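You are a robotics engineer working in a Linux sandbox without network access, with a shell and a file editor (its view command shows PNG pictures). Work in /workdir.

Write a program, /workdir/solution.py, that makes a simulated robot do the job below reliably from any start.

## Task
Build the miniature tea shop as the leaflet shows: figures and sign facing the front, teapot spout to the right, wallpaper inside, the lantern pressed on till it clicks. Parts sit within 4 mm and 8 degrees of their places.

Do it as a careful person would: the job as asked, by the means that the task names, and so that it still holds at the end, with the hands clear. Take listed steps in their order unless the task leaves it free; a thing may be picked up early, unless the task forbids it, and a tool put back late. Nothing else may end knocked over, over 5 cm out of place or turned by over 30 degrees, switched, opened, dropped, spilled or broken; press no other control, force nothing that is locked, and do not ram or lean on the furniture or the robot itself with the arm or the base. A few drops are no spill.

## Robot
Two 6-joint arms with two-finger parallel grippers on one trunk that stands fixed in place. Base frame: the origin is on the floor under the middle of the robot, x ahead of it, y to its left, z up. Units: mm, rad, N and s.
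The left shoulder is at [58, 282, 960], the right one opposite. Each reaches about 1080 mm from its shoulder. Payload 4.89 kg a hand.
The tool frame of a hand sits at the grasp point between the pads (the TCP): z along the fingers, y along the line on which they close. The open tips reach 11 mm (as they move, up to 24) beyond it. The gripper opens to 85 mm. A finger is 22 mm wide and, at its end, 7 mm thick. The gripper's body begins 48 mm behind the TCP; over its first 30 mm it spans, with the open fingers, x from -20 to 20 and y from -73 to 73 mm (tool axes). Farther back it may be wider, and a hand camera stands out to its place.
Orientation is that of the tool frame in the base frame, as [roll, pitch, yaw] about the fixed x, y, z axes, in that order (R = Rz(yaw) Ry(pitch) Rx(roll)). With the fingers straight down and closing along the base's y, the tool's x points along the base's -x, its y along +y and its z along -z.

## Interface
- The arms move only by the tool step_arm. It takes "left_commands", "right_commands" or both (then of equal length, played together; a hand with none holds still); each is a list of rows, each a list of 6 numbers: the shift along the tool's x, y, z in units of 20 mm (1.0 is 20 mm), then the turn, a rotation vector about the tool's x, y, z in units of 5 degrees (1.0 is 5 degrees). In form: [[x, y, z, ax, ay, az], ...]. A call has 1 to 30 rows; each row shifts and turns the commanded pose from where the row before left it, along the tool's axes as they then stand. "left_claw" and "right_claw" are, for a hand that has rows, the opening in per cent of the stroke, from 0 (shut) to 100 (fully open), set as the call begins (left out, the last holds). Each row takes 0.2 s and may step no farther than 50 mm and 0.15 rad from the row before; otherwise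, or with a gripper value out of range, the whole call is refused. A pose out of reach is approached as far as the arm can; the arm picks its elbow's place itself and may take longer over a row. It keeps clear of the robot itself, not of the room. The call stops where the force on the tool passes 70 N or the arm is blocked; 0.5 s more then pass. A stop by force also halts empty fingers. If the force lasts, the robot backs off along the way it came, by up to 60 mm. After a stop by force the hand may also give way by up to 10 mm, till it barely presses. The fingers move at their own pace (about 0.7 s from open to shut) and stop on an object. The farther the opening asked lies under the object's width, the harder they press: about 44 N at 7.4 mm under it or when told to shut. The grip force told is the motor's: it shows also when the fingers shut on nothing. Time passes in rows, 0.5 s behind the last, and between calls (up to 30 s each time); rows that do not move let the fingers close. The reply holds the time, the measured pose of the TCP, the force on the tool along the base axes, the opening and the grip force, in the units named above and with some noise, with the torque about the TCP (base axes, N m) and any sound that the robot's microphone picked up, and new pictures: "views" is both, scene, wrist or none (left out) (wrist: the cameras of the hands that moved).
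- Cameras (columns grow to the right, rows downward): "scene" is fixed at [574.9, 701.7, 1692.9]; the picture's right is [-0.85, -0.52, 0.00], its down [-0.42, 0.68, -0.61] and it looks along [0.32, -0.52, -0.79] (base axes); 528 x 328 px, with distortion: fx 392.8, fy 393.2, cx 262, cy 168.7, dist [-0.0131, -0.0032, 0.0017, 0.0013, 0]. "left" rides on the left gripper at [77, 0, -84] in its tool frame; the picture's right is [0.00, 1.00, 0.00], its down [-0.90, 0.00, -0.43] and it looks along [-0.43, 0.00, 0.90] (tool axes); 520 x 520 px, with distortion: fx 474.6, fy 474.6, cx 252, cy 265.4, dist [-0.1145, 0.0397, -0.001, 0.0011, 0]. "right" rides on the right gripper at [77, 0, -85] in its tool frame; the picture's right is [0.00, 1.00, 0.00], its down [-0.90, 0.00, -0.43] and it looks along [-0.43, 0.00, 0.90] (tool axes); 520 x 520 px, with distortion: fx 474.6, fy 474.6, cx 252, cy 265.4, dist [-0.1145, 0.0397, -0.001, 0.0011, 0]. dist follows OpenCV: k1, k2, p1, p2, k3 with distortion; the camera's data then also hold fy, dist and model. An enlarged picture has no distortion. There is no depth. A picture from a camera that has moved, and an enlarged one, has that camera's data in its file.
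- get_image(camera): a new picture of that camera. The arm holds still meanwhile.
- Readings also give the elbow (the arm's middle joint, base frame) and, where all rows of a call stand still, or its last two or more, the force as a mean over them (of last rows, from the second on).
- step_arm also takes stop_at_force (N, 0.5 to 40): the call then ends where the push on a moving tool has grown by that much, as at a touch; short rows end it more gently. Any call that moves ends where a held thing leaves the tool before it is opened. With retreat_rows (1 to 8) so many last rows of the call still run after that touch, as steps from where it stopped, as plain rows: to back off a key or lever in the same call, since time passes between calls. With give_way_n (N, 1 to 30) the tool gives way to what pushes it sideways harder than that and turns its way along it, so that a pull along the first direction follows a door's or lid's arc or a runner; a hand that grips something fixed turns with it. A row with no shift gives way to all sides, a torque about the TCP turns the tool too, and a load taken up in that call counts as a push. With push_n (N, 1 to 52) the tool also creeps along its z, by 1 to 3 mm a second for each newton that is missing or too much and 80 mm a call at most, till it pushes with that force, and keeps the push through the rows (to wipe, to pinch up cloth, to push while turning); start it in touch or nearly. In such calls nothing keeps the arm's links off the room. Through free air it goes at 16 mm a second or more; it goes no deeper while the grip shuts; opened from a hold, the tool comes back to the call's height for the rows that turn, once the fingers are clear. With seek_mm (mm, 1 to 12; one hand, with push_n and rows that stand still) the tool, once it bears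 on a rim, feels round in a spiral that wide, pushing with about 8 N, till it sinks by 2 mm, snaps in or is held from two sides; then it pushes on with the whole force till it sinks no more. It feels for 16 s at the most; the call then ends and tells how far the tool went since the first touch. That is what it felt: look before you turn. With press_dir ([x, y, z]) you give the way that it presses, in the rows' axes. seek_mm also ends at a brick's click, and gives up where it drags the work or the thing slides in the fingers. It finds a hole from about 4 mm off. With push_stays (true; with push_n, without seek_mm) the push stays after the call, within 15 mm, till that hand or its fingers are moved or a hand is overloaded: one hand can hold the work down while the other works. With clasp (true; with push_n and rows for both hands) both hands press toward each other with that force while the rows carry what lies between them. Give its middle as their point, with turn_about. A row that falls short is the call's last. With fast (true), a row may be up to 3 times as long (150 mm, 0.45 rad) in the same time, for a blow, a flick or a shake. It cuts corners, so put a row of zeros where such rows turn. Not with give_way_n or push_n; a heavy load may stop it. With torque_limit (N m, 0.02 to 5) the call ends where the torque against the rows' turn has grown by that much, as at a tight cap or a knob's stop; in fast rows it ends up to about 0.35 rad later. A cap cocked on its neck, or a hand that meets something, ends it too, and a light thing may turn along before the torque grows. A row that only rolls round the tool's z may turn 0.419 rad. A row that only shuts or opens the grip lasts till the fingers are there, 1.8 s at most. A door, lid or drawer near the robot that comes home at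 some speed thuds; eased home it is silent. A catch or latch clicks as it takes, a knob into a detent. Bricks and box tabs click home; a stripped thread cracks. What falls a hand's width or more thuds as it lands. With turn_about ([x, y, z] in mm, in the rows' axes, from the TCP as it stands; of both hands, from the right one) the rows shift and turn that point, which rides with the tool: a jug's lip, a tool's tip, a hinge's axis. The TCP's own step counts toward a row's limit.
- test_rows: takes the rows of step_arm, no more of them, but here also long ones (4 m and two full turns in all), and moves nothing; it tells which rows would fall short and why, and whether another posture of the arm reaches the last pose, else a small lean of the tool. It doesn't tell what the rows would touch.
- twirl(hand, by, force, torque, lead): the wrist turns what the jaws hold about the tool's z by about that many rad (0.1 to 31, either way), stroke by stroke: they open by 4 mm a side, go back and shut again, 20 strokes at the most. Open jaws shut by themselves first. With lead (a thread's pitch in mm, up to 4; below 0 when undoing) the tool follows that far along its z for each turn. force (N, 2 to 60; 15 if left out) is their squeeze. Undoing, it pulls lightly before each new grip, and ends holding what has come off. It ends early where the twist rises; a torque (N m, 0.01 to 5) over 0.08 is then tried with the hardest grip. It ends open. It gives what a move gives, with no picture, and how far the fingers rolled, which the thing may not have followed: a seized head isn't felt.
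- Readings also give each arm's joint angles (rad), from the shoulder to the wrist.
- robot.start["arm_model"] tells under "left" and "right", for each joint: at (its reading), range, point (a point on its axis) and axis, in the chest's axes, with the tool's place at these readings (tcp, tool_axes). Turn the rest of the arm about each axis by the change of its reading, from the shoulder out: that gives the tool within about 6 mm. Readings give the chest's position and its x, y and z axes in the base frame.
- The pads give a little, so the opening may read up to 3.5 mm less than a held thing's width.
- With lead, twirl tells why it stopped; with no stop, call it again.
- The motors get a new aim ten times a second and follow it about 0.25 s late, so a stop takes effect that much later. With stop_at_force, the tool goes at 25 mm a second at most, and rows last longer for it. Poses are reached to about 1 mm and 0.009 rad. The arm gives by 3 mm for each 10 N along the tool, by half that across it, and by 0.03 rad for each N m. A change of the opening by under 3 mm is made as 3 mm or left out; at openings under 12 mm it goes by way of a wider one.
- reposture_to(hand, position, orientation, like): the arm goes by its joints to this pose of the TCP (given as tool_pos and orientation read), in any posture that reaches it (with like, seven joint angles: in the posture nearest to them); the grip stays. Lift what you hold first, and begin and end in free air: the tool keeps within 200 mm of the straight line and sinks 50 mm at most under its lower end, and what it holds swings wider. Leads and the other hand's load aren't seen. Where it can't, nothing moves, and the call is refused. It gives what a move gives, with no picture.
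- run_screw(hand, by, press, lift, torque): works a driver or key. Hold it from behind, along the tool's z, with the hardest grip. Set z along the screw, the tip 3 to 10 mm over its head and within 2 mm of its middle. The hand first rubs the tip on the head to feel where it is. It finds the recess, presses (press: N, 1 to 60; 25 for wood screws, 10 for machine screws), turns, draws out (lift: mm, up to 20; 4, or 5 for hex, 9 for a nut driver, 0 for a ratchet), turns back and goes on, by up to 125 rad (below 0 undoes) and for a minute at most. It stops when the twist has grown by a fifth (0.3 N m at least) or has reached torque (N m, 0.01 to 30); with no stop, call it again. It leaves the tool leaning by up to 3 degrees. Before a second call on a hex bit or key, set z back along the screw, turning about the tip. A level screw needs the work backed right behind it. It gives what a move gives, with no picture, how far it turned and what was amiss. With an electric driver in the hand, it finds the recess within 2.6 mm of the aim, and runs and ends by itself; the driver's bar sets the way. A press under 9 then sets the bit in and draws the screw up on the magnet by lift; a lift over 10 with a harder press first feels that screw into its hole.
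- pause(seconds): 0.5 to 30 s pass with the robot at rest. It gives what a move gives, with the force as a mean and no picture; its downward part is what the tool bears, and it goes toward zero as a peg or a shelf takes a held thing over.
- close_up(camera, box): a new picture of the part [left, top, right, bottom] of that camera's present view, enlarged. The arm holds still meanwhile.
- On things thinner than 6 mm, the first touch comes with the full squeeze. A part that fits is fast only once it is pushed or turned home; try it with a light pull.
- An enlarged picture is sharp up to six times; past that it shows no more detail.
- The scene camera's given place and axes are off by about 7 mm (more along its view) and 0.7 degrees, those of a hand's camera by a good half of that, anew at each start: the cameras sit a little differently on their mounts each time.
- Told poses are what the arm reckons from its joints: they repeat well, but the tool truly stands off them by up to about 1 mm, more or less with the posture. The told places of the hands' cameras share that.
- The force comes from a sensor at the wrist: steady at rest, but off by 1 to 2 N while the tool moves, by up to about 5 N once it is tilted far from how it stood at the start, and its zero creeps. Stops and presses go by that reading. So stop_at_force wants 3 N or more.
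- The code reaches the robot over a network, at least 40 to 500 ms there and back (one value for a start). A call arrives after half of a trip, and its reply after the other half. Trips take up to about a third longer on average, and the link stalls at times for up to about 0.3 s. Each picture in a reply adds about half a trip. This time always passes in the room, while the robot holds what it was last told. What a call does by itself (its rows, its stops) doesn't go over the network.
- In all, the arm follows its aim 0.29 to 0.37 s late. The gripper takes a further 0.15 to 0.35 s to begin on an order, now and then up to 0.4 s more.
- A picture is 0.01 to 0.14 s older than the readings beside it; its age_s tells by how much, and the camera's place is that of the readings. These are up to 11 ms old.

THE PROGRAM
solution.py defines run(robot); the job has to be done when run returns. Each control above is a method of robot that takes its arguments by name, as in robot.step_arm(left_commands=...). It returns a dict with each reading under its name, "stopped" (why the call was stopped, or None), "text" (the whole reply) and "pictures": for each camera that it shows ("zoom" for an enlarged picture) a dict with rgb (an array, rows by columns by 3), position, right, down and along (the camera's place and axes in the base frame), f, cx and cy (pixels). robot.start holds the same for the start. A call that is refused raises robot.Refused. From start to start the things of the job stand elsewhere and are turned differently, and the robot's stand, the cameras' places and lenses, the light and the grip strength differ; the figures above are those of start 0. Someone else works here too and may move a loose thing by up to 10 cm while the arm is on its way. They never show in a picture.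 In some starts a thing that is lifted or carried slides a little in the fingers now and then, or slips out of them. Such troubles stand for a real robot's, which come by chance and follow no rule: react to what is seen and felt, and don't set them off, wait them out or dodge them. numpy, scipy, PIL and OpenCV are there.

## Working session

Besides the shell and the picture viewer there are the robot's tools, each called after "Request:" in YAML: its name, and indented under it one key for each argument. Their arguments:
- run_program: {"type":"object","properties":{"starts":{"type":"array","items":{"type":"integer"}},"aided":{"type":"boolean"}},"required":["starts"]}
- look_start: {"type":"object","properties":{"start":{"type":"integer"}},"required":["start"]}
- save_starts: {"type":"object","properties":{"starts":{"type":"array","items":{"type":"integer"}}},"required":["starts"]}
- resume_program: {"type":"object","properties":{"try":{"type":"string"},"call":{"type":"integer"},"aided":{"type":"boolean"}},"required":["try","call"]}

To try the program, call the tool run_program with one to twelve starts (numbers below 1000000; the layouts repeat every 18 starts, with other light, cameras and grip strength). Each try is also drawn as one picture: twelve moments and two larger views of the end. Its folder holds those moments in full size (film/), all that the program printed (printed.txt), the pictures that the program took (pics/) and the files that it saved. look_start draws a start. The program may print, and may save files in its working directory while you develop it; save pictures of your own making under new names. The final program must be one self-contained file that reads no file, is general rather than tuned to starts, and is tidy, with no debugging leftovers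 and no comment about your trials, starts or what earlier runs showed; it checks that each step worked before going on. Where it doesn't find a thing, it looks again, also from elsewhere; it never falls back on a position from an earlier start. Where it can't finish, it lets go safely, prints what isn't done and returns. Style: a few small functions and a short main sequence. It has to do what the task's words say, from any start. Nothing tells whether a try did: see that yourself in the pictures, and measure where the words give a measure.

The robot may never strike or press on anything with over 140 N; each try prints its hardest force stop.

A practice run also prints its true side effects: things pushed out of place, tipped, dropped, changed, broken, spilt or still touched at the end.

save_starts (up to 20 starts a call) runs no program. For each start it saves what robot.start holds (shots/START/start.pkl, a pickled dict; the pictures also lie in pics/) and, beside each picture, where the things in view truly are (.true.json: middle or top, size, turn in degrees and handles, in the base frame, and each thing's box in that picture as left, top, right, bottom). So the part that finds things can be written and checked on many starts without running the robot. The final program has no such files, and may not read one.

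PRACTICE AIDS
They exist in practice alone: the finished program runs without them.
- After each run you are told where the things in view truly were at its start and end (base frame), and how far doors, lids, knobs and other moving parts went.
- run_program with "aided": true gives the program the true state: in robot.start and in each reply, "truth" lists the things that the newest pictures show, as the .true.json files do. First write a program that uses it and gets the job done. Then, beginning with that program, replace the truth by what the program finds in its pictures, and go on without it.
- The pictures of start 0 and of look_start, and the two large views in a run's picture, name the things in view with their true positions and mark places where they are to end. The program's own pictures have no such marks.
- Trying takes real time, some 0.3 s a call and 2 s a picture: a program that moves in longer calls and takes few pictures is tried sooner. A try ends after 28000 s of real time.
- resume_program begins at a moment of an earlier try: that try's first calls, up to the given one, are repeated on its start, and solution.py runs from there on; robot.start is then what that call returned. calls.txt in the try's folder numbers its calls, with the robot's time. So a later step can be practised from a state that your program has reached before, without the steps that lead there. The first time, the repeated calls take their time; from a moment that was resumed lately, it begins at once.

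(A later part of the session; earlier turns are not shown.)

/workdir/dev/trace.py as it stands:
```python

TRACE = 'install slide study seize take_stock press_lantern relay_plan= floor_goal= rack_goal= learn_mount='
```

View /workdir/tmp/a.png

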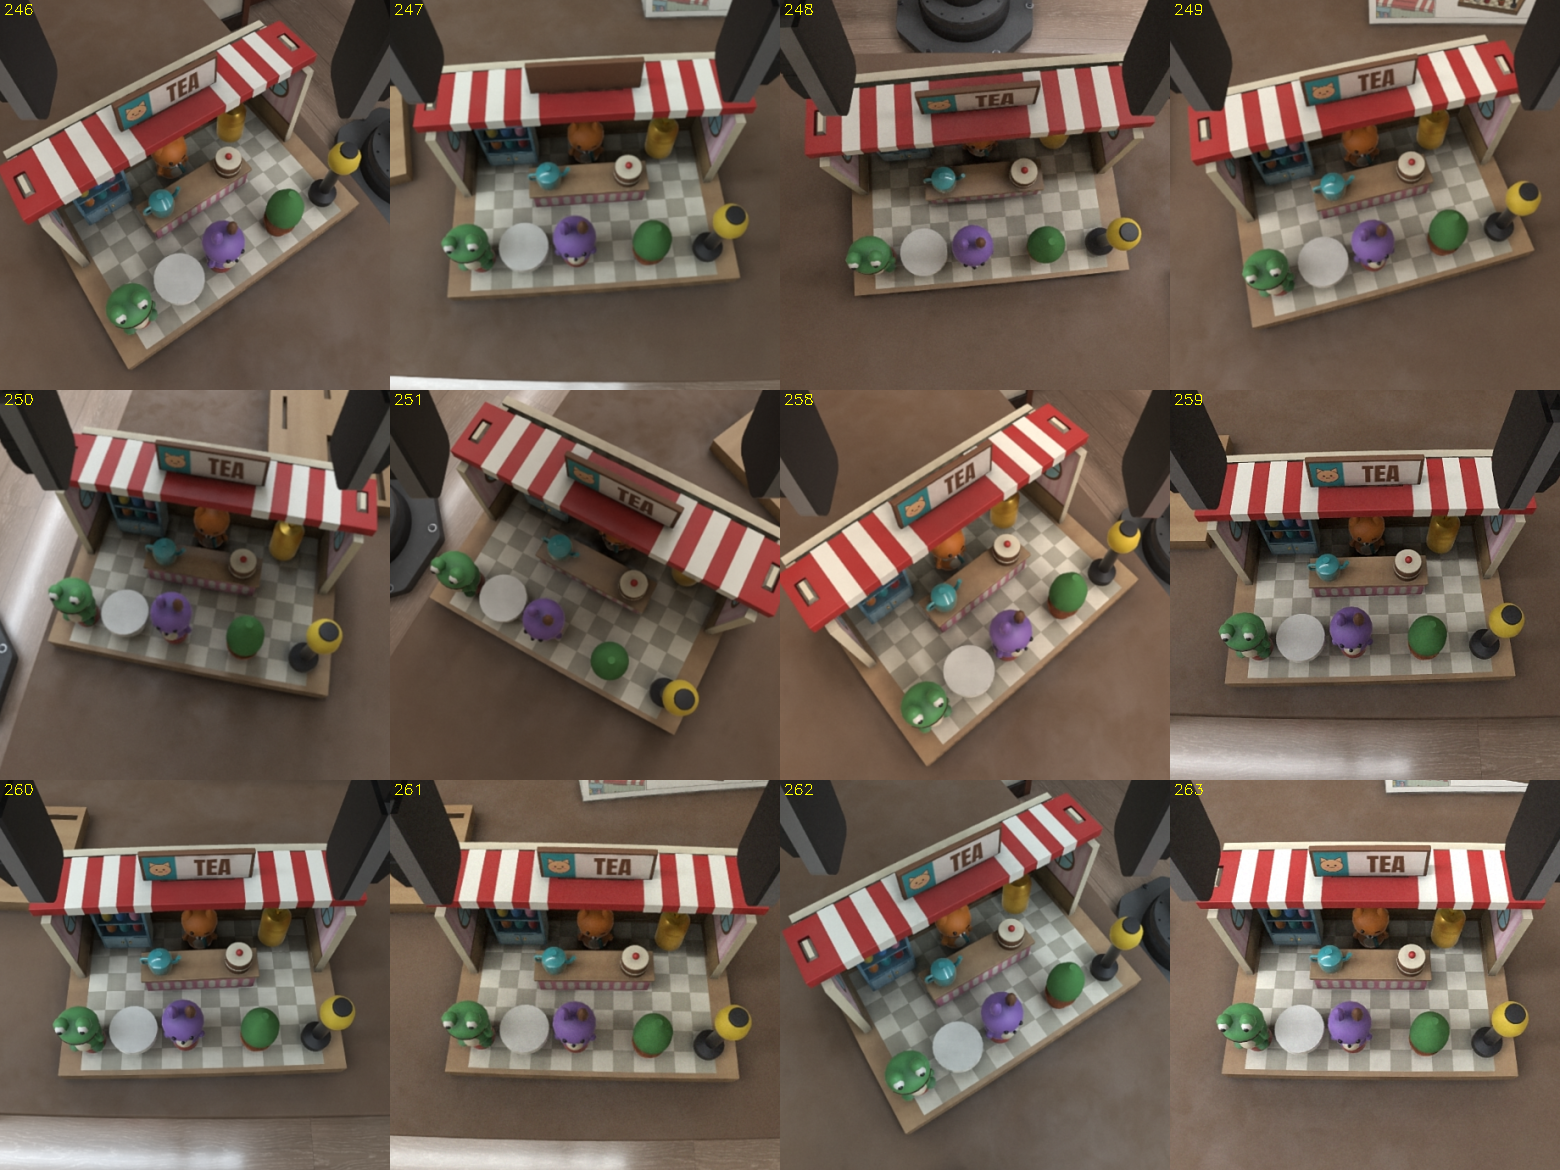

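```bash
cd /workdir; ls src dev; cat dev/build.sh; grep -n "sign" solution.py
```

```text
dev:
build.sh
debug.py
dry.py
e1.py
e10.py
e11.py
e2.py
e3.py
e4.py
e5.py
e6.py
e7.py
e8.py
e9.py
ed.py
ev.py
fin.py
geo.py
lay.py
leaf.py
lg.sh
lib0.py
lib1.py
mont.py
nat.py
pick.py
q.py
q2.py
show.py
side.py
sum.py
t.py
t1.py
t10.py
t11.py
t12.py
t13.py
t14.py
t15.py
t16.py
t17.py
t18.py
t19.py
t2.py
t20.py
t21.py
t22.py
t23.py
t24.py
t25.py
t26.py
t27.py
t28.py
t29.py
t3.py
t30.py
t31.py
t32.py
t33.py
t34.py
t35.py
t36.py
t37.py
t38.py
t39.py
t4.py
t40.py
t41.py
t42.py
t43.py
t44.py
t45.py
t46.py
t47.py
t5.py
t6.py
t7.py
t8.py
t9.py
trace.py

src:
00_head.py
10_models.py
20_vision.py
25_search.py
27_hunt.py
30_arm.py
40_plan.py
45_rescue.py
50_shop.py
#!/bin/bash
# build.sh            -> final file;  build.sh dev [experiment.py] -> with the logging harness
cd /workdir; cat src/*.py > solution.py
if [ "$1" = dev ]; then cat dev/trace.py dev/debug.py $2 >> solution.py; fi
python -m py_compile solution.py
261:    'sign': (block('cocoa', (-30, 30), (-2.5, 2.5), (0, 12))
268:RACK_SLOT = 12.0  # how deep the walls and the sign stand in the rack
269:RACKED = [('long wall', 0, 60), ('short wall', -70, 0), ('short wall', 70, 0), ('sign', 0, -60)]
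277:                                        'long wall', 'short wall', 'sign')}, counter=180, awning=180)
281:    'short wall': (('cream',), 136, 34, 4), 'sign': (('rust',), 54, 45, 3),
307:        for normal in np.diag(np.sign(up))[np.abs(up) > 0.3] if boxy else []:
653:            vote += side * facing * shown.mean() * np.sign(odd - 0.05)
997:    'lantern': [Hold(28, 11, 7)], 'lamp': [Hold(28, 77, 7)], 'sign': [Hold(5, 32, 14, ALONG)],
1192:         'sign': (90, 5, 44), 'awning': (276, 52, 10)}
1194:         'sign': [(-70, 0), (70, 0), (0, 60), (0, -60)]}
1339:AWNING, SIGN = Step('awning', place(0, 42, 112), 10, 40), Step('sign', place(0, 0, -2), 12, 40, on='awning')
1624:        """Corrects a thing's place by a view from above. The sign shows only edge-on; its base may vouch for it."""
1626:        shows = self.refit(thing, [view]) or thing.kind == 'sign' and thing.base and self.refit(thing.base, [view])
1990:        self.slide(self.rack, self.loose('sign'), self.rack_goal() if goal is None else goal)
2036:        poses = np.array([hand_pose(*cap, yaw, tilt) @ place(-9 * np.sign(tilt), 0, -tip_reach(0))
```

```bash
cd /workdir
sed -n 1,520p solution.py
```

```text
"""Builds the miniature tea shop in the leaflet's order.

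Every thing is a small model of coloured convex pieces, fitted to the edges in the hand cameras' pictures.
A planner picks the hand and the grip for each part from the arms' reach and the room around the fingers.
Units are mm and degrees; a place is a 4 x 4 matrix; a thing's front is its -y side.
"""
from contextlib import suppress
from dataclasses import dataclass, replace
from functools import lru_cache
from itertools import permutations, product

import cv2
import numpy as np
from scipy.ndimage import gaussian_filter1d
from scipy.optimize import least_squares
from scipy.spatial import ConvexHull
from scipy.spatial.transform import Rotation

TABLE = 740.0
BATCH = 50  # how many poses are judged at a time


class Trouble(Exception):
    """A step did not work."""


class Blocked(Trouble):
    """An arm stopped short without touching anything, as it does when the other arm is in its way."""


# ---------------------------------------------------------------- geometry

def place(x=0.0, y=0.0, z=0.0, yaw=0.0, pitch=0.0, roll=0.0):
    (ca, cb, cc), (sa, sb, sc) = (f(np.radians([yaw, pitch, roll])) for f in (np.cos, np.sin))
    return np.array([[ca * cb, ca * sb * sc - sa * cc, ca * sb * cc + sa * sc, x],
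                     [sa * cb, sa * sb * sc + ca * cc, sa * sb * cc - ca * sc, y],
                     [-sb, cb * sc, cb * cc, z], [0, 0, 0, 1]])


def twist(six):
    """The place given by a shift and a rotation vector."""
    matrix = np.eye(4)
    matrix[:3, :3] = Rotation.from_rotvec(six[3:], degrees=True).as_matrix()
    matrix[:3, 3] = six[:3]
    return matrix


def untwist(matrix):
    return np.r_[matrix[:3, 3], Rotation.from_matrix(matrix[:3, :3]).as_rotvec(degrees=True)]


def inv(matrix):
    return np.linalg.inv(matrix)


def apply(matrix, points):
    return np.asarray(points) @ matrix[:3, :3].T + matrix[:3, 3]


def raised(matrix, height):
    return place(z=height) @ matrix


def backed(tool, height):
    """A tool's place drawn back as steeply as it can go along its pads."""
    return place(*height * ((0, 0, 1) - tool[2, 1] * tool[:3, 1])) @ tool


def yaw_of(matrix):
    return np.degrees(np.arctan2(matrix[1, 0], matrix[0, 0]))


def upright(matrix, z):
    return place(*matrix[:2, 3], z, yaw_of(matrix))


def lean_of(matrix):
    return np.degrees(np.arccos(np.clip(matrix[2, 2], -1, 1)))


def wrap(angle, period=360):
    return (angle + period / 2) % period - period / 2


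def batches(poses):
    return np.array_split(poses, len(poses) // BATCH + 1)


# ---------------------------------------------------------------- models of the things

COLOURS = dict(  # as they show where the table shows as given
    table=(110, 92, 78), white=(235, 234, 224), grey=(208, 204, 186), dim=(105, 98, 88), wood=(182, 153, 120),
    oak=(160, 130, 98), peg=(130, 97, 66), dark=(62, 48, 36), red=(160, 58, 56), maroon=(92, 35, 31),
    clay=(174, 103, 69), rust=(105, 64, 44), green=(78, 125, 76), leaf=(62, 99, 55), purple=(107, 81, 129),
    orange=(184, 108, 47), teal=(78, 138, 137), sky=(116, 160, 177), blue=(72, 94, 101), shelf=(42, 58, 61),
    yellow=(190, 165, 60), gold=(115, 82, 32), black=(50, 48, 47), pink=(140, 108, 112), cream=(214, 203, 178),
    beige=(135, 128, 108), cocoa=(80, 58, 48), mint=(130, 152, 125), panel=(90, 70, 48), rose=(134, 88, 98),
    chalk=(150, 146, 138))


@dataclass
class Piece:
    """A convex body, or with a normal a flat patch on the body listed before it; vague if only its colour counts."""
    colour: str
    points: np.ndarray
    normal: tuple = None
    vague: bool = False
    light: float = 0.0


def ring(radius, z, x=0.0, y=0.0, count=32):
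    angles = np.arange(count) * 2 * np.pi / count
    return np.c_[x + radius * np.cos(angles), y + radius * np.sin(angles), np.full(count, z)]


def lathe(colour, *profile, x=0.0, y=0.0, top=None):
    """A turned body from (radius, height) pairs; top is the colour of its level top, if that shows."""
    body = [Piece(colour, np.vstack([ring(r, z, x, y) for r, z in profile]))]
    return body + ([Piece(top, ring(*profile[-1], x, y), (0, 0, 1))] if top else [])


def ball(colour, x, y, z, *radii):
    """A ball with one radius, or with one along each axis."""
    count = 32 if radii[0] > 10 else 12
    unit = np.vstack([ring(np.cos(a), np.sin(a), count=count) for a in np.radians(np.arange(-82.5, 90, 15))])
    return [Piece(colour, unit * radii + (x, y, z))]


def patch(colour, xs, ys, zs, normal, vague=False):
    return [Piece(colour, np.array(list(product(xs, ys, zs)), float), normal, vague)]


def block(colour, xs, ys, zs, top=None):
    return patch(colour, xs, ys, zs, None) + (patch(top, xs, ys, zs[1:], (0, 0, 1)) if top else [])


def rod(colour, start, end, radius):
    return [Piece(colour, np.vstack([ball(colour, *p, radius)[0].points[::3] for p in (start, end)]))]


def peg(x, y, z, top, colour='peg'):
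    return lathe(colour, (4, z), (4, top - 2.2), (2.5, top), x=x, y=y)


def tab(colour, x, y, half, z, top, bevel=1.5):
    return [Piece(colour, np.array([(x + i * (half - cut), y + j * (4 - cut), h) for i in (-1, 1) for j in (-1, 1)
                                    for cut, h in ((0, z), (0, top - 2.2), (bevel, top))]))]


def figure(colour):
    pieces = lathe(colour, (13, 0), (14.6, 5), (15.3, 9), (12.5, 18), (9, 25)) + ball('beige', 0, -13, 13.5, 7, 4, 9)
    for side in (-1, 1):
        pieces += rod(colour, (side * 11.3, -2.3, 20), (side * 15.5, -5, 12.4), 3.4)
    return pieces


def round_head(colour):
    return (ball(colour, 0, 0, 38.4, 18.2, 18.2, 16.3) + ball('white', 0, -17.6, 34.8, 3.8, 1.5, 1.5)
            + ball('black', 0, -19.4, 36, 1.5) + ball('black', -7.3, -16.8, 42, 1.8))


def wall(paper, half):
    front = (0, -1, 0)
    return (block('beige', (-half, half), (-4, 4), (0, 126), 'cream')
            + patch('panel', (1 - half, half - 1), (-4,), (15, 49.5), front)
            + patch(paper, (1 - half, half - 1), (-4,), (49.5, 125.5), front))


def floor_pieces():
    up = (0, 0, 1)
    pieces = block('dark', (-140, 140), (-95, 95), (-22, 0), 'wood')
    pieces += patch('white', (-118, 118), (-90, 74), (0,), up)
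    xs, ys = np.linspace(-118, 118, 13), np.linspace(74, -90, 9)
    for i, j in product(range(12), range(8)):
        if (i + j) % 2 == 0:
            pieces += patch('grey', xs[i:i + 2], ys[j:j + 2], (0,), up)
    pieces += patch('dark', (-130.3, 130.3), (77.7, 86.3), (0,), up)
    for side in (-1, 1):
        pieces += patch('dark', (side * 121.7, side * 130.3), (7.7, 76.3), (0,), up)
    for x, y in ((-108, -60), (-62, -60), (-16, -60), (52, -64), (112, -64), (0, 52), (80, 54)):
        pieces += peg(x, y, 0, 9)
    return pieces + tab('peg', -78, 55, 12, 0, 9) + tab('peg', 0, 6, 20, 0, 9)


def rack_pieces():
    pieces = block('dark', (-140, 140), (-80, 80), (-22, 0), 'oak')
    for x, y, length, width in ((0, 60, 131, 4.5), (-70, 0, 35.2, 4.5), (70, 0, 35.2, 4.5), (0, -60, 31.2, 3)):
        pieces += patch('dark', (x - length, x + length), (y - width, y + width), (0,), (0, 0, 1))
    return pieces


def awning_pieces():
    up = (0, 0, 1)
    pieces = block('maroon', (-138, 138), (-26, 26), (0, 10), 'red')
    for side in (-1, 1):
        for x in (38, 66, 94):
            pieces += patch('white', (side * x, side * (x + 14)), (-26.4, 26.4), (10.3,), up)
            for y in (-1, 1):
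                pieces += patch('dim', (side * x, side * (x + 14)), (y * 26.4,), (0, 10.3), (0, y, 0))
        pieces += patch('dark', (side * 121, side * 131), (-11, 11), (10,), up)
    return pieces + patch('dark', (-30.4, 30.4), (-2.8, 2.8), (10,), up)


def dresser_pieces():
    pieces = block('blue', (-26, 26), (-12, 12), (0, 73), 'sky')
    for zs, cups in (((50, 70), ('gold', 'pink')), ((26, 48), ('rust', 'maroon'))):
        pieces += patch('shelf', (-23.5, 23.5), (-12,), zs, (0, -1, 0))
        for colour, xs in zip(cups, ((-18, -9), (9, 18))):
            pieces += patch(colour, xs, (-12,), (zs[1] - 13, zs[1]), (0, -1, 0), vague=True)
    return pieces


def counter_pieces():
    pieces = block('rose', (-55, 55), (-14, 14), (0, 28))
    for side, x in product((-1, 1), np.arange(-4, 5) * 11.45):
        pieces += patch('chalk', (x - 3.3, x + 3.3), (side * 14,), (5.5, 22.3), (0, side, 0))
    return pieces + block('panel', (-58, 58), (-16, 16), (28, 31), 'wood') + peg(-38, 0, 31, 40) + peg(38, 0, 31, 40)


def frog_pieces():
    pieces = figure('green') + ball('green', 0, 0, 37.2, 18.9, 16.7, 11.1)
    for side in (-1, 1):
        pieces += (ball('green', side * 9.9, -4, 50.5, 6.2) + ball('white', side * 9.5, -9.4, 51.3, 3.8)
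                   + ball('black', side * 9.5, -11.9, 51.8, 1.6) + ball('green', side * 10.3, -9.8, 2.5, 6, 5.8, 1.5))
    return pieces


MODELS = {
    'floor': floor_pieces(),
    'rack': rack_pieces(),
    'urn': lathe('gold', (15, 0), (15, 40), (11, 46), (2.5, 48)) + lathe('gold', (2.5, 48), (4, 54)),
    'cat': (figure('orange') + round_head('orange') + rod('teal', (4, -12.5, 22), (6.9, -16, 11), 2.4)
            + lathe('orange', (7.4, 48), (0.7, 60.6), x=-10.2) + lathe('orange', (7.4, 48), (0.7, 60.6), x=10.2)),
    'dresser': dresser_pieces(),
    'counter': counter_pieces(),
    'cake': (lathe('cocoa', (13, 0), (13, 7.5)) + lathe('beige', (13.1, 7.5), (13.1, 9)) +
             lathe('cocoa', (13, 9), (13, 17)) + lathe('beige', (13, 17), (13, 18.3), top='cream')
             + ball('red', 0, 0, 21, 3.4)),
    'teapot': (lathe('teal', (10.5, 0), (12, 11), (10.7, 17), (6, 21), (2, 22)) + lathe('teal', (2, 22), (3, 26))
               + rod('teal', (-11, 0, 16), (-17.3, 0, 15.5), 1.4) + rod('teal', (-17.5, 0, 15), (-17.5, 0, 7), 1.4)
               + rod('teal', (-11, 0, 6), (-17.3, 0, 6.5), 1.4)
               + rod('teal', (11, 0, 8), (15.5, 0, 12.5), 1.7) + rod('teal', (15.5, 0, 12.5), (18, 0, 19.5), 1.7)),
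    'stool': lathe('maroon', (13, 0), (13, 16.5), (12, 18), top='red') + peg(0, 0, 18, 27),
    'table': (lathe('dim', (14, 0), (14, 10), (6, 14)) + lathe('dim', (6, 14), (5, 28))
              + lathe('dim', (22, 28), (22, 36), top='white')),
    'rabbit': (figure('purple') + round_head('purple') + ball('black', 7.3, -16.8, 42, 1.8)
               + ball('purple', -7.2, 0, 60.2, 4.5, 4.5, 10.6) + ball('cocoa', 7.2, 0, 60.2, 4.5, 4.5, 10.6)),
    'frog': frog_pieces(),
    'lamp post': (lathe('black', (14, 0), (14, 10), (6, 15)) + lathe('black', (6, 15), (5.3, 63))
                  + lathe('black', (5.3, 63), (8.3, 66)) + peg(0, 0, 66, 75, 'black')),
    'plant pot': (lathe('rust', (12, 0), (14.3, 18)) + lathe('rust', (16, 18), (16, 22), top='clay')
                  + peg(0, 0, 22, 41, 'rust')),
    'lantern': (lathe('yellow', (9, 0), (13, 5), (14, 11), (12.7, 19), (8, 25))
                + lathe('black', (8, 25), (8, 28))),
    'bush': lathe('leaf', (14, 0), (17, 5), (17, 9), (16, 20), (9.5, 34), (3, 44)),
    'long wall': wall('mint', 130) + patch('black', (-21, 21), (-4,), (82, 113), (0, -1, 0)),
    'short wall': (wall('pink', 34) + [Piece('cocoa', ring(20, 0)[:, [0, 2, 1]] + (0, -4, 87.5), (0, -1, 0)),
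                                       Piece('sky', ring(17, 0)[:, [0, 2, 1]] + (0, -4, 87.5), (0, -1, 0))]
                   + tab('cream', 0, 0, 10, 126, 136, 2.2)),
    'awning': awning_pieces(),
    'sign': (block('cocoa', (-30, 30), (-2.5, 2.5), (0, 12))
             + block('cocoa', (-45, 45), (-2.5, 2.5), (12, 44), 'rust')
             + patch('teal', (-42.3, -17), (-2.5,), (14, 42.3), (0, -1, 0))
             + patch('dim', (-17, 42.3), (-2.5,), (14, 42.3), (0, -1, 0))),
}
MODELS['lamp'] = MODELS['lamp post'][:-1] + [replace(p, points=p.points + (0, 0, 66)) for p in MODELS['lantern']]

RACK_SLOT = 12.0  # how deep the walls and the sign stand in the rack
RACKED = [('long wall', 0, 60), ('short wall', -70, 0), ('short wall', 70, 0), ('sign', 0, -60)]
SUNK = {kind: [Piece(p.colour, np.maximum(p.points, (-np.inf, -np.inf, RACK_SLOT)), p.normal) for p in MODELS[kind]]
        for kind, _, _ in RACKED}
MODELS['full rack'] = MODELS['rack'] + [Piece(p.colour, p.points + (x, y, -RACK_SLOT), p.normal)
                                        for kind, x, y in RACKED for p in SUNK[kind]]
FOOT = {'floor': -22, 'rack': -22, 'full rack': -22}  # where the origin is not at the foot
SYMMETRY = {kind: 0 for kind in MODELS}  # the least turn that leaves a thing as it was
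SYMMETRY.update({kind: 360 for kind in ('floor', 'rack', 'full rack', 'cat', 'dresser', 'teapot', 'rabbit', 'frog',
                                        'long wall', 'short wall', 'sign')}, counter=180, awning=180)
TOPS = {  # what shows from above: colours, height, and radius or half length and half width
    'floor': (('white', 'grey', 'wood'), 22, 140, 95), 'rack': (('oak',), 22, 140, 80),
    'full rack': (('cream',), 136, 130, 4), 'long wall': (('cream',), 136, 130, 4),
    'short wall': (('cream',), 136, 34, 4), 'sign': (('rust',), 54, 45, 3),
    'awning': (('red', 'white'), 10, 138, 26), 'counter': (('wood',), 31, 58, 16), 'dresser': (('sky',), 73, 26, 12),
    'urn': (('gold', 'yellow'), 30, 16), 'cat': (('orange',), 36, 18), 'cake': (('cream',), 18, 13),
    'teapot': (('teal',), 12, 12), 'stool': (('red', 'maroon'), 16, 13), 'table': (('white',), 36, 22),
    'rabbit': (('purple',), 36, 18), 'frog': (('green',), 34, 18), 'lamp post': (('black',), 10, 14),
    'plant pot': (('clay',), 22, 16), 'lantern': (('yellow', 'black'), 14, 14), 'bush': (('leaf',), 15, 17),
    'lamp': (('yellow', 'black'), 80, 14)}


@lru_cache(None)
def corners_of(kind):
    points = np.vstack([piece.points for piece in MODELS[kind]])
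    return points[ConvexHull(points).vertices]


def middle_of(kind):
    return (corners_of(kind).min(0) + corners_of(kind).max(0)) / 2


def posed(kind, at):
    """A model's pieces as they are lit in that attitude: the more a flat face looks up, the brighter it is."""
    pieces, up = [], at[2, :3]
    for piece in MODELS[kind] if lean_of(at) > 30 else []:
        boxy = len(piece.points) == 8
        gain = max(up @ piece.normal, 0) - piece.normal[2] - 0.5 if piece.normal else -0.5 * boxy
        pieces.append(replace(piece, light=0.26 * gain))
        for normal in np.diag(np.sign(up))[np.abs(up) > 0.3] if boxy else []:
            face = piece.points[np.argsort(piece.points @ normal)[4:]]
            pieces.append(Piece(piece.colour, face, tuple(normal), light=0.26 * (up @ normal - 0.5)))
    return pieces or MODELS[kind]


@dataclass(eq=False)
class Thing:
    """local is its place in the room, or on the base that it stands in.

    While that is not known it is None, and clue may tell at which place the thing was lost.
    """
    kind: str
    local: np.ndarray = None
    base: 'Thing' = None
    clue: np.ndarray = None

    @property
    def known(self):
        return self.local is not None and (not self.base or self.base.known)

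    @property
    def at(self):
        return self.base.at @ self.local if self.base else self.local

    @at.setter
    def at(self, at):
        self.local = inv(self.base.at) @ at if self.base else at

    @property
    def pieces(self):
        if self.base and self.kind in SUNK:
            return SUNK[self.kind]
        return posed(self.kind, self.at) if self.known else MODELS[self.kind]

    @property
    def middle(self):
        return apply(self.at, middle_of(self.kind))

    @property
    def fallen(self):
        """Whether it is known to be anywhere but in a base or upright on the table."""
        standing = (0, 0, 1, TABLE - FOOT.get(self.kind, 0))
        return self.known and not self.base and not np.allclose(self.at[2], standing, atol=0.01)

    def lose(self, clue=None):
        self.local, self.base, self.clue = None, None, clue


# ---------------------------------------------------------------- vision

SIDE = 580  # of a straightened picture, px
AREA, CELL = ((560, 1180), (-700, 760)), 3.0  # the part of the table that is searched, and the search grid
CONVINCING, TRACED, PLAUSIBLE = 0.25, 0.21, 0.14  # the least merit to find a thing, a fallen one, to confirm it


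def tone(rgb):
    """Two hues and the brightness, as logarithms, so that light and colour cast only add to them."""
    logs = np.log(np.asarray(rgb, np.float32) + 8)
    return logs @ np.float32([[1, 0, 0.13], [-1, -1, 0.13], [0, 1, 0.13]])


TONES = {name: tone(rgb) for name, rgb in COLOURS.items()}


def tip_reach(opening):
    """How far the finger tips stand beyond the TCP."""
    return np.sqrt(57 ** 2 - (opening / 2 - 5) ** 2) - 32.5


def finger_pieces(opening):
    half, tip = opening / 2, tip_reach(opening)
    pieces = []
    for side in (-1, 1):
        pieces += block('black', (-11, 11), (side * half, side * (half + 7.5)), (tip - 60, tip))
        pieces += block('black', (-8, 8), (side * half, side * (half + 14)), (tip - 60, tip - 5))
        pieces += block('black', (-15, 15), (side * half, side * (half + 33)), (tip - 60, tip - 40))
    return pieces


class Eye:
    """What is learnt about a hand's camera: how it sits on its mount, and its colour cast."""

    def __init__(self):
        self.mount, self.cast = np.eye(4), np.zeros(3, np.float32)


class View:
    """A hand camera's picture without its distortion, with the places of the camera and the fingers."""

    def __init__(self, picture, eye, tool, opening):
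        self.f = picture['f']
        lens = np.array([[self.f, 0, picture['cx']], [0, picture['fy'], picture['cy']], [0, 0, 1]])
        ideal = np.array([[self.f, 0, SIDE / 2], [0, self.f, SIDE / 2], [0, 0, 1]])
        u, v = cv2.initUndistortRectifyMap(lens, np.array(picture['dist'], float), None, ideal, (SIDE, SIDE),
                                           cv2.CV_32FC1)
        height, width = picture['rgb'].shape[:2]
        self.rgb = cv2.remap(picture['rgb'].astype(np.float32), u, v, cv2.INTER_LINEAR)
        self.shown = (u > 1) & (v > 1) & (u < width - 2) & (v < height - 2)
        self.raw_tones = tone(cv2.GaussianBlur(self.rgb, (0, 0), 0.8))
        self.told = np.eye(4)
        self.told[:3] = np.c_[picture['right'], picture['down'], picture['along'], picture['position']]
        self.eye, self.tool, self.fingers = eye, tool, finger_pieces(opening)

    @property
    def camera(self):
        return self.told @ self.eye.mount

    def project(self, points, camera=None):
        camera = self.camera if camera is None else camera
        local = (np.asarray(points) - camera[:3, 3]) @ camera[:3, :3]
        return local[..., :2] / np.maximum(local[..., 2:], 1e-3) * self.f + SIDE / 2, local[..., 2]

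    def pixels(self, points):
        """The rows and the columns at which points show."""
        u, v = np.moveaxis(self.project(points)[0].clip(0, SIDE - 1).astype(int), -1, 0)
        return v, u


def in_front(points, camera):
    """The corners of a box or a patch, cut off where it reaches round behind the camera."""
    depth = (points - camera[:3, 3]) @ camera[:3, 2] - 40
    ahead = depth > 0
    a, b = points[ahead, None], points[None, ~ahead]
    part = depth[ahead, None] / (depth[ahead, None] - depth[None, ~ahead])
    return np.vstack([points[ahead], (a + part[..., None] * (b - a)).reshape(-1, 3)])


def outlines(view, pieces, at, layer=0):
    """For each piece in view: its rank in painting, its outline in the picture and in space, and its tone."""
    camera = view.camera
    eye, result, rank, top = camera[:3, 3], [], 0, np.inf
    for piece in pieces:
        points = apply(at, piece.points)
        if piece.normal is None:
            distances, foot = np.linalg.norm(points - eye, axis=1), piece.points[:, 2].min()
            own = -(distances.max() if len(points) == 8 else distances.mean())  # boxes bear other pieces
            from_below = (eye - at[:3, 3]) @ at[:3, 2] < foot
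            rank = min(own, rank - 0.01) if from_below else max(own, rank) if foot > top - 2 else own
            top = piece.points[:, 2].max()
        elif at[:3, :3] @ piece.normal @ (eye - points[0]) <= 0:
            continue
        pixels, depth = view.project(points, camera)
        if len(points) <= 8 and depth.min() < 40 < depth.max():
            points = in_front(points, camera)
            pixels, depth = view.project(points, camera)
        if depth.min() > 10 and (pixels.max(0) > 0).all() and (pixels.min(0) < SIDE).all():
            hull = cv2.convexHull(pixels.astype(np.float32), returnPoints=False)[:, 0]
            shade = TONES[piece.colour] + np.float32([0, 0, piece.light])
            result.append(((layer, rank), pixels[hull], points[hull], depth[hull], shade))
    return result


def scenery(view, things, behind=False):
    """Outlines of the fingers and of the things; behind tells that the fingers hide nothing that is sought."""
    result = outlines(view, view.fingers, view.tool, -1 if behind else 1)
    for thing in things:
        result += outlines(view, thing.pieces, thing.at)
    return result


def sights_of(views, things, behind=False):
    return [(view, scenery(view, things, behind)) for view in views]


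def paint(shapes):
    """A picture that holds the number of the foremost shape, or -1 for the table; and the tones by number."""
    labels = np.full((SIDE, SIDE), -1, np.int32)
    for i in sorted(range(len(shapes)), key=lambda i: shapes[i][0]):
        cv2.fillConvexPoly(labels, np.round(np.clip(shapes[i][1], -2e4, 2e4) * 16).astype(np.int32), i, shift=4)
    return labels, np.array([shape[4] for shape in shapes] + [TONES['table']])


def edge_marks(view, own, others):
    """Points on the visible edges of the own shapes, the edges' normals and the steps in tone across them."""
    labels, tones = paint(own + others)
    labels[~view.shown] = -2
    ends = [np.vstack([np.roll(np.c_[s[1], s[2], s[3], np.full(len(s[3]), i)], shift, 0) for i, s in enumerate(own)])
            for shift in (0, -1)]
    along = ends[1][:, :2] - ends[0][:, :2]
    length = np.linalg.norm(along, axis=1) + 1e-9
    run = np.cumsum(length)
    spots = np.arange(1, run[-1], max(2.5, run[-1] / 2500))
    edge = np.searchsorted(run, spots)
    a, b, part = ends[0][edge], ends[1][edge], ((run[edge] - spots) / length[edge])[:, None]
    pixels = a[:, :2] * part + b[:, :2] * (1 - part)
    near = part / a[:, 5:6] / (part / a[:, 5:6] + (1 - part) / b[:, 5:6])
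    points = a[:, 2:5] * near + b[:, 2:5] * (1 - near)
    normals = along[edge, ::-1] * (1, -1) / length[edge, None]
    inner, outer = (labels[tuple(np.clip(np.round(pixels + k * normals), 0, SIDE - 1).astype(int).T[::-1])]
                    for k in (-1.2, 2))
    steps = tones[inner] - tones[outer]
    keep = ((inner == a[:, 6]) & (outer > -2) & (np.linalg.norm(steps, axis=1) > 0.05)
            & (np.abs(pixels - SIDE / 2) < SIDE / 2 - 3).all(1))
    return points[keep], pixels[keep], normals[keep], steps[keep]


def edge_offsets(view, pixels, normals, steps, reach):
    """How far along each normal the picture has an edge of the expected kind; nan where it has none."""
    offsets = np.arange(-reach - 3, reach + 4)
    lines = pixels[:, None] + offsets[:, None] * normals[:, None]
    across = (normals[:, ::-1] * (1, -1))[:, None]
    rgb = sum(cv2.remap(view.rgb, (lines + k * across).astype(np.float32), None, cv2.INTER_LINEAR)
              for k in (-1, 0, 1)) / 3
    slope = np.linalg.norm(gaussian_filter1d(rgb, 0.9, axis=1, order=1, mode='nearest'), axis=2)
    tones = tone(rgb)
    seen = tones[:, 1:-5] - tones[:, 5:-1]
    size = np.linalg.norm(steps, axis=1)[:, None]
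    agreement = np.einsum('nkc,nc->nk', seen, steps) / size
    likeness = agreement / (np.linalg.norm(seen, axis=2) + 1e-6)
    before, here, after = slope[:, 2:-4], slope[:, 3:-3], slope[:, 4:-2]
    good = (here >= before) & (here > after) & (here > 1.2) & (likeness > 0.5) & (agreement > 0.2 * size)
    merit = good * np.minimum(agreement / size, 1) * likeness * np.exp(-0.7 * (offsets[3:-3] / reach) ** 2)
    best = (np.arange(len(pixels)), merit.argmax(1))
```

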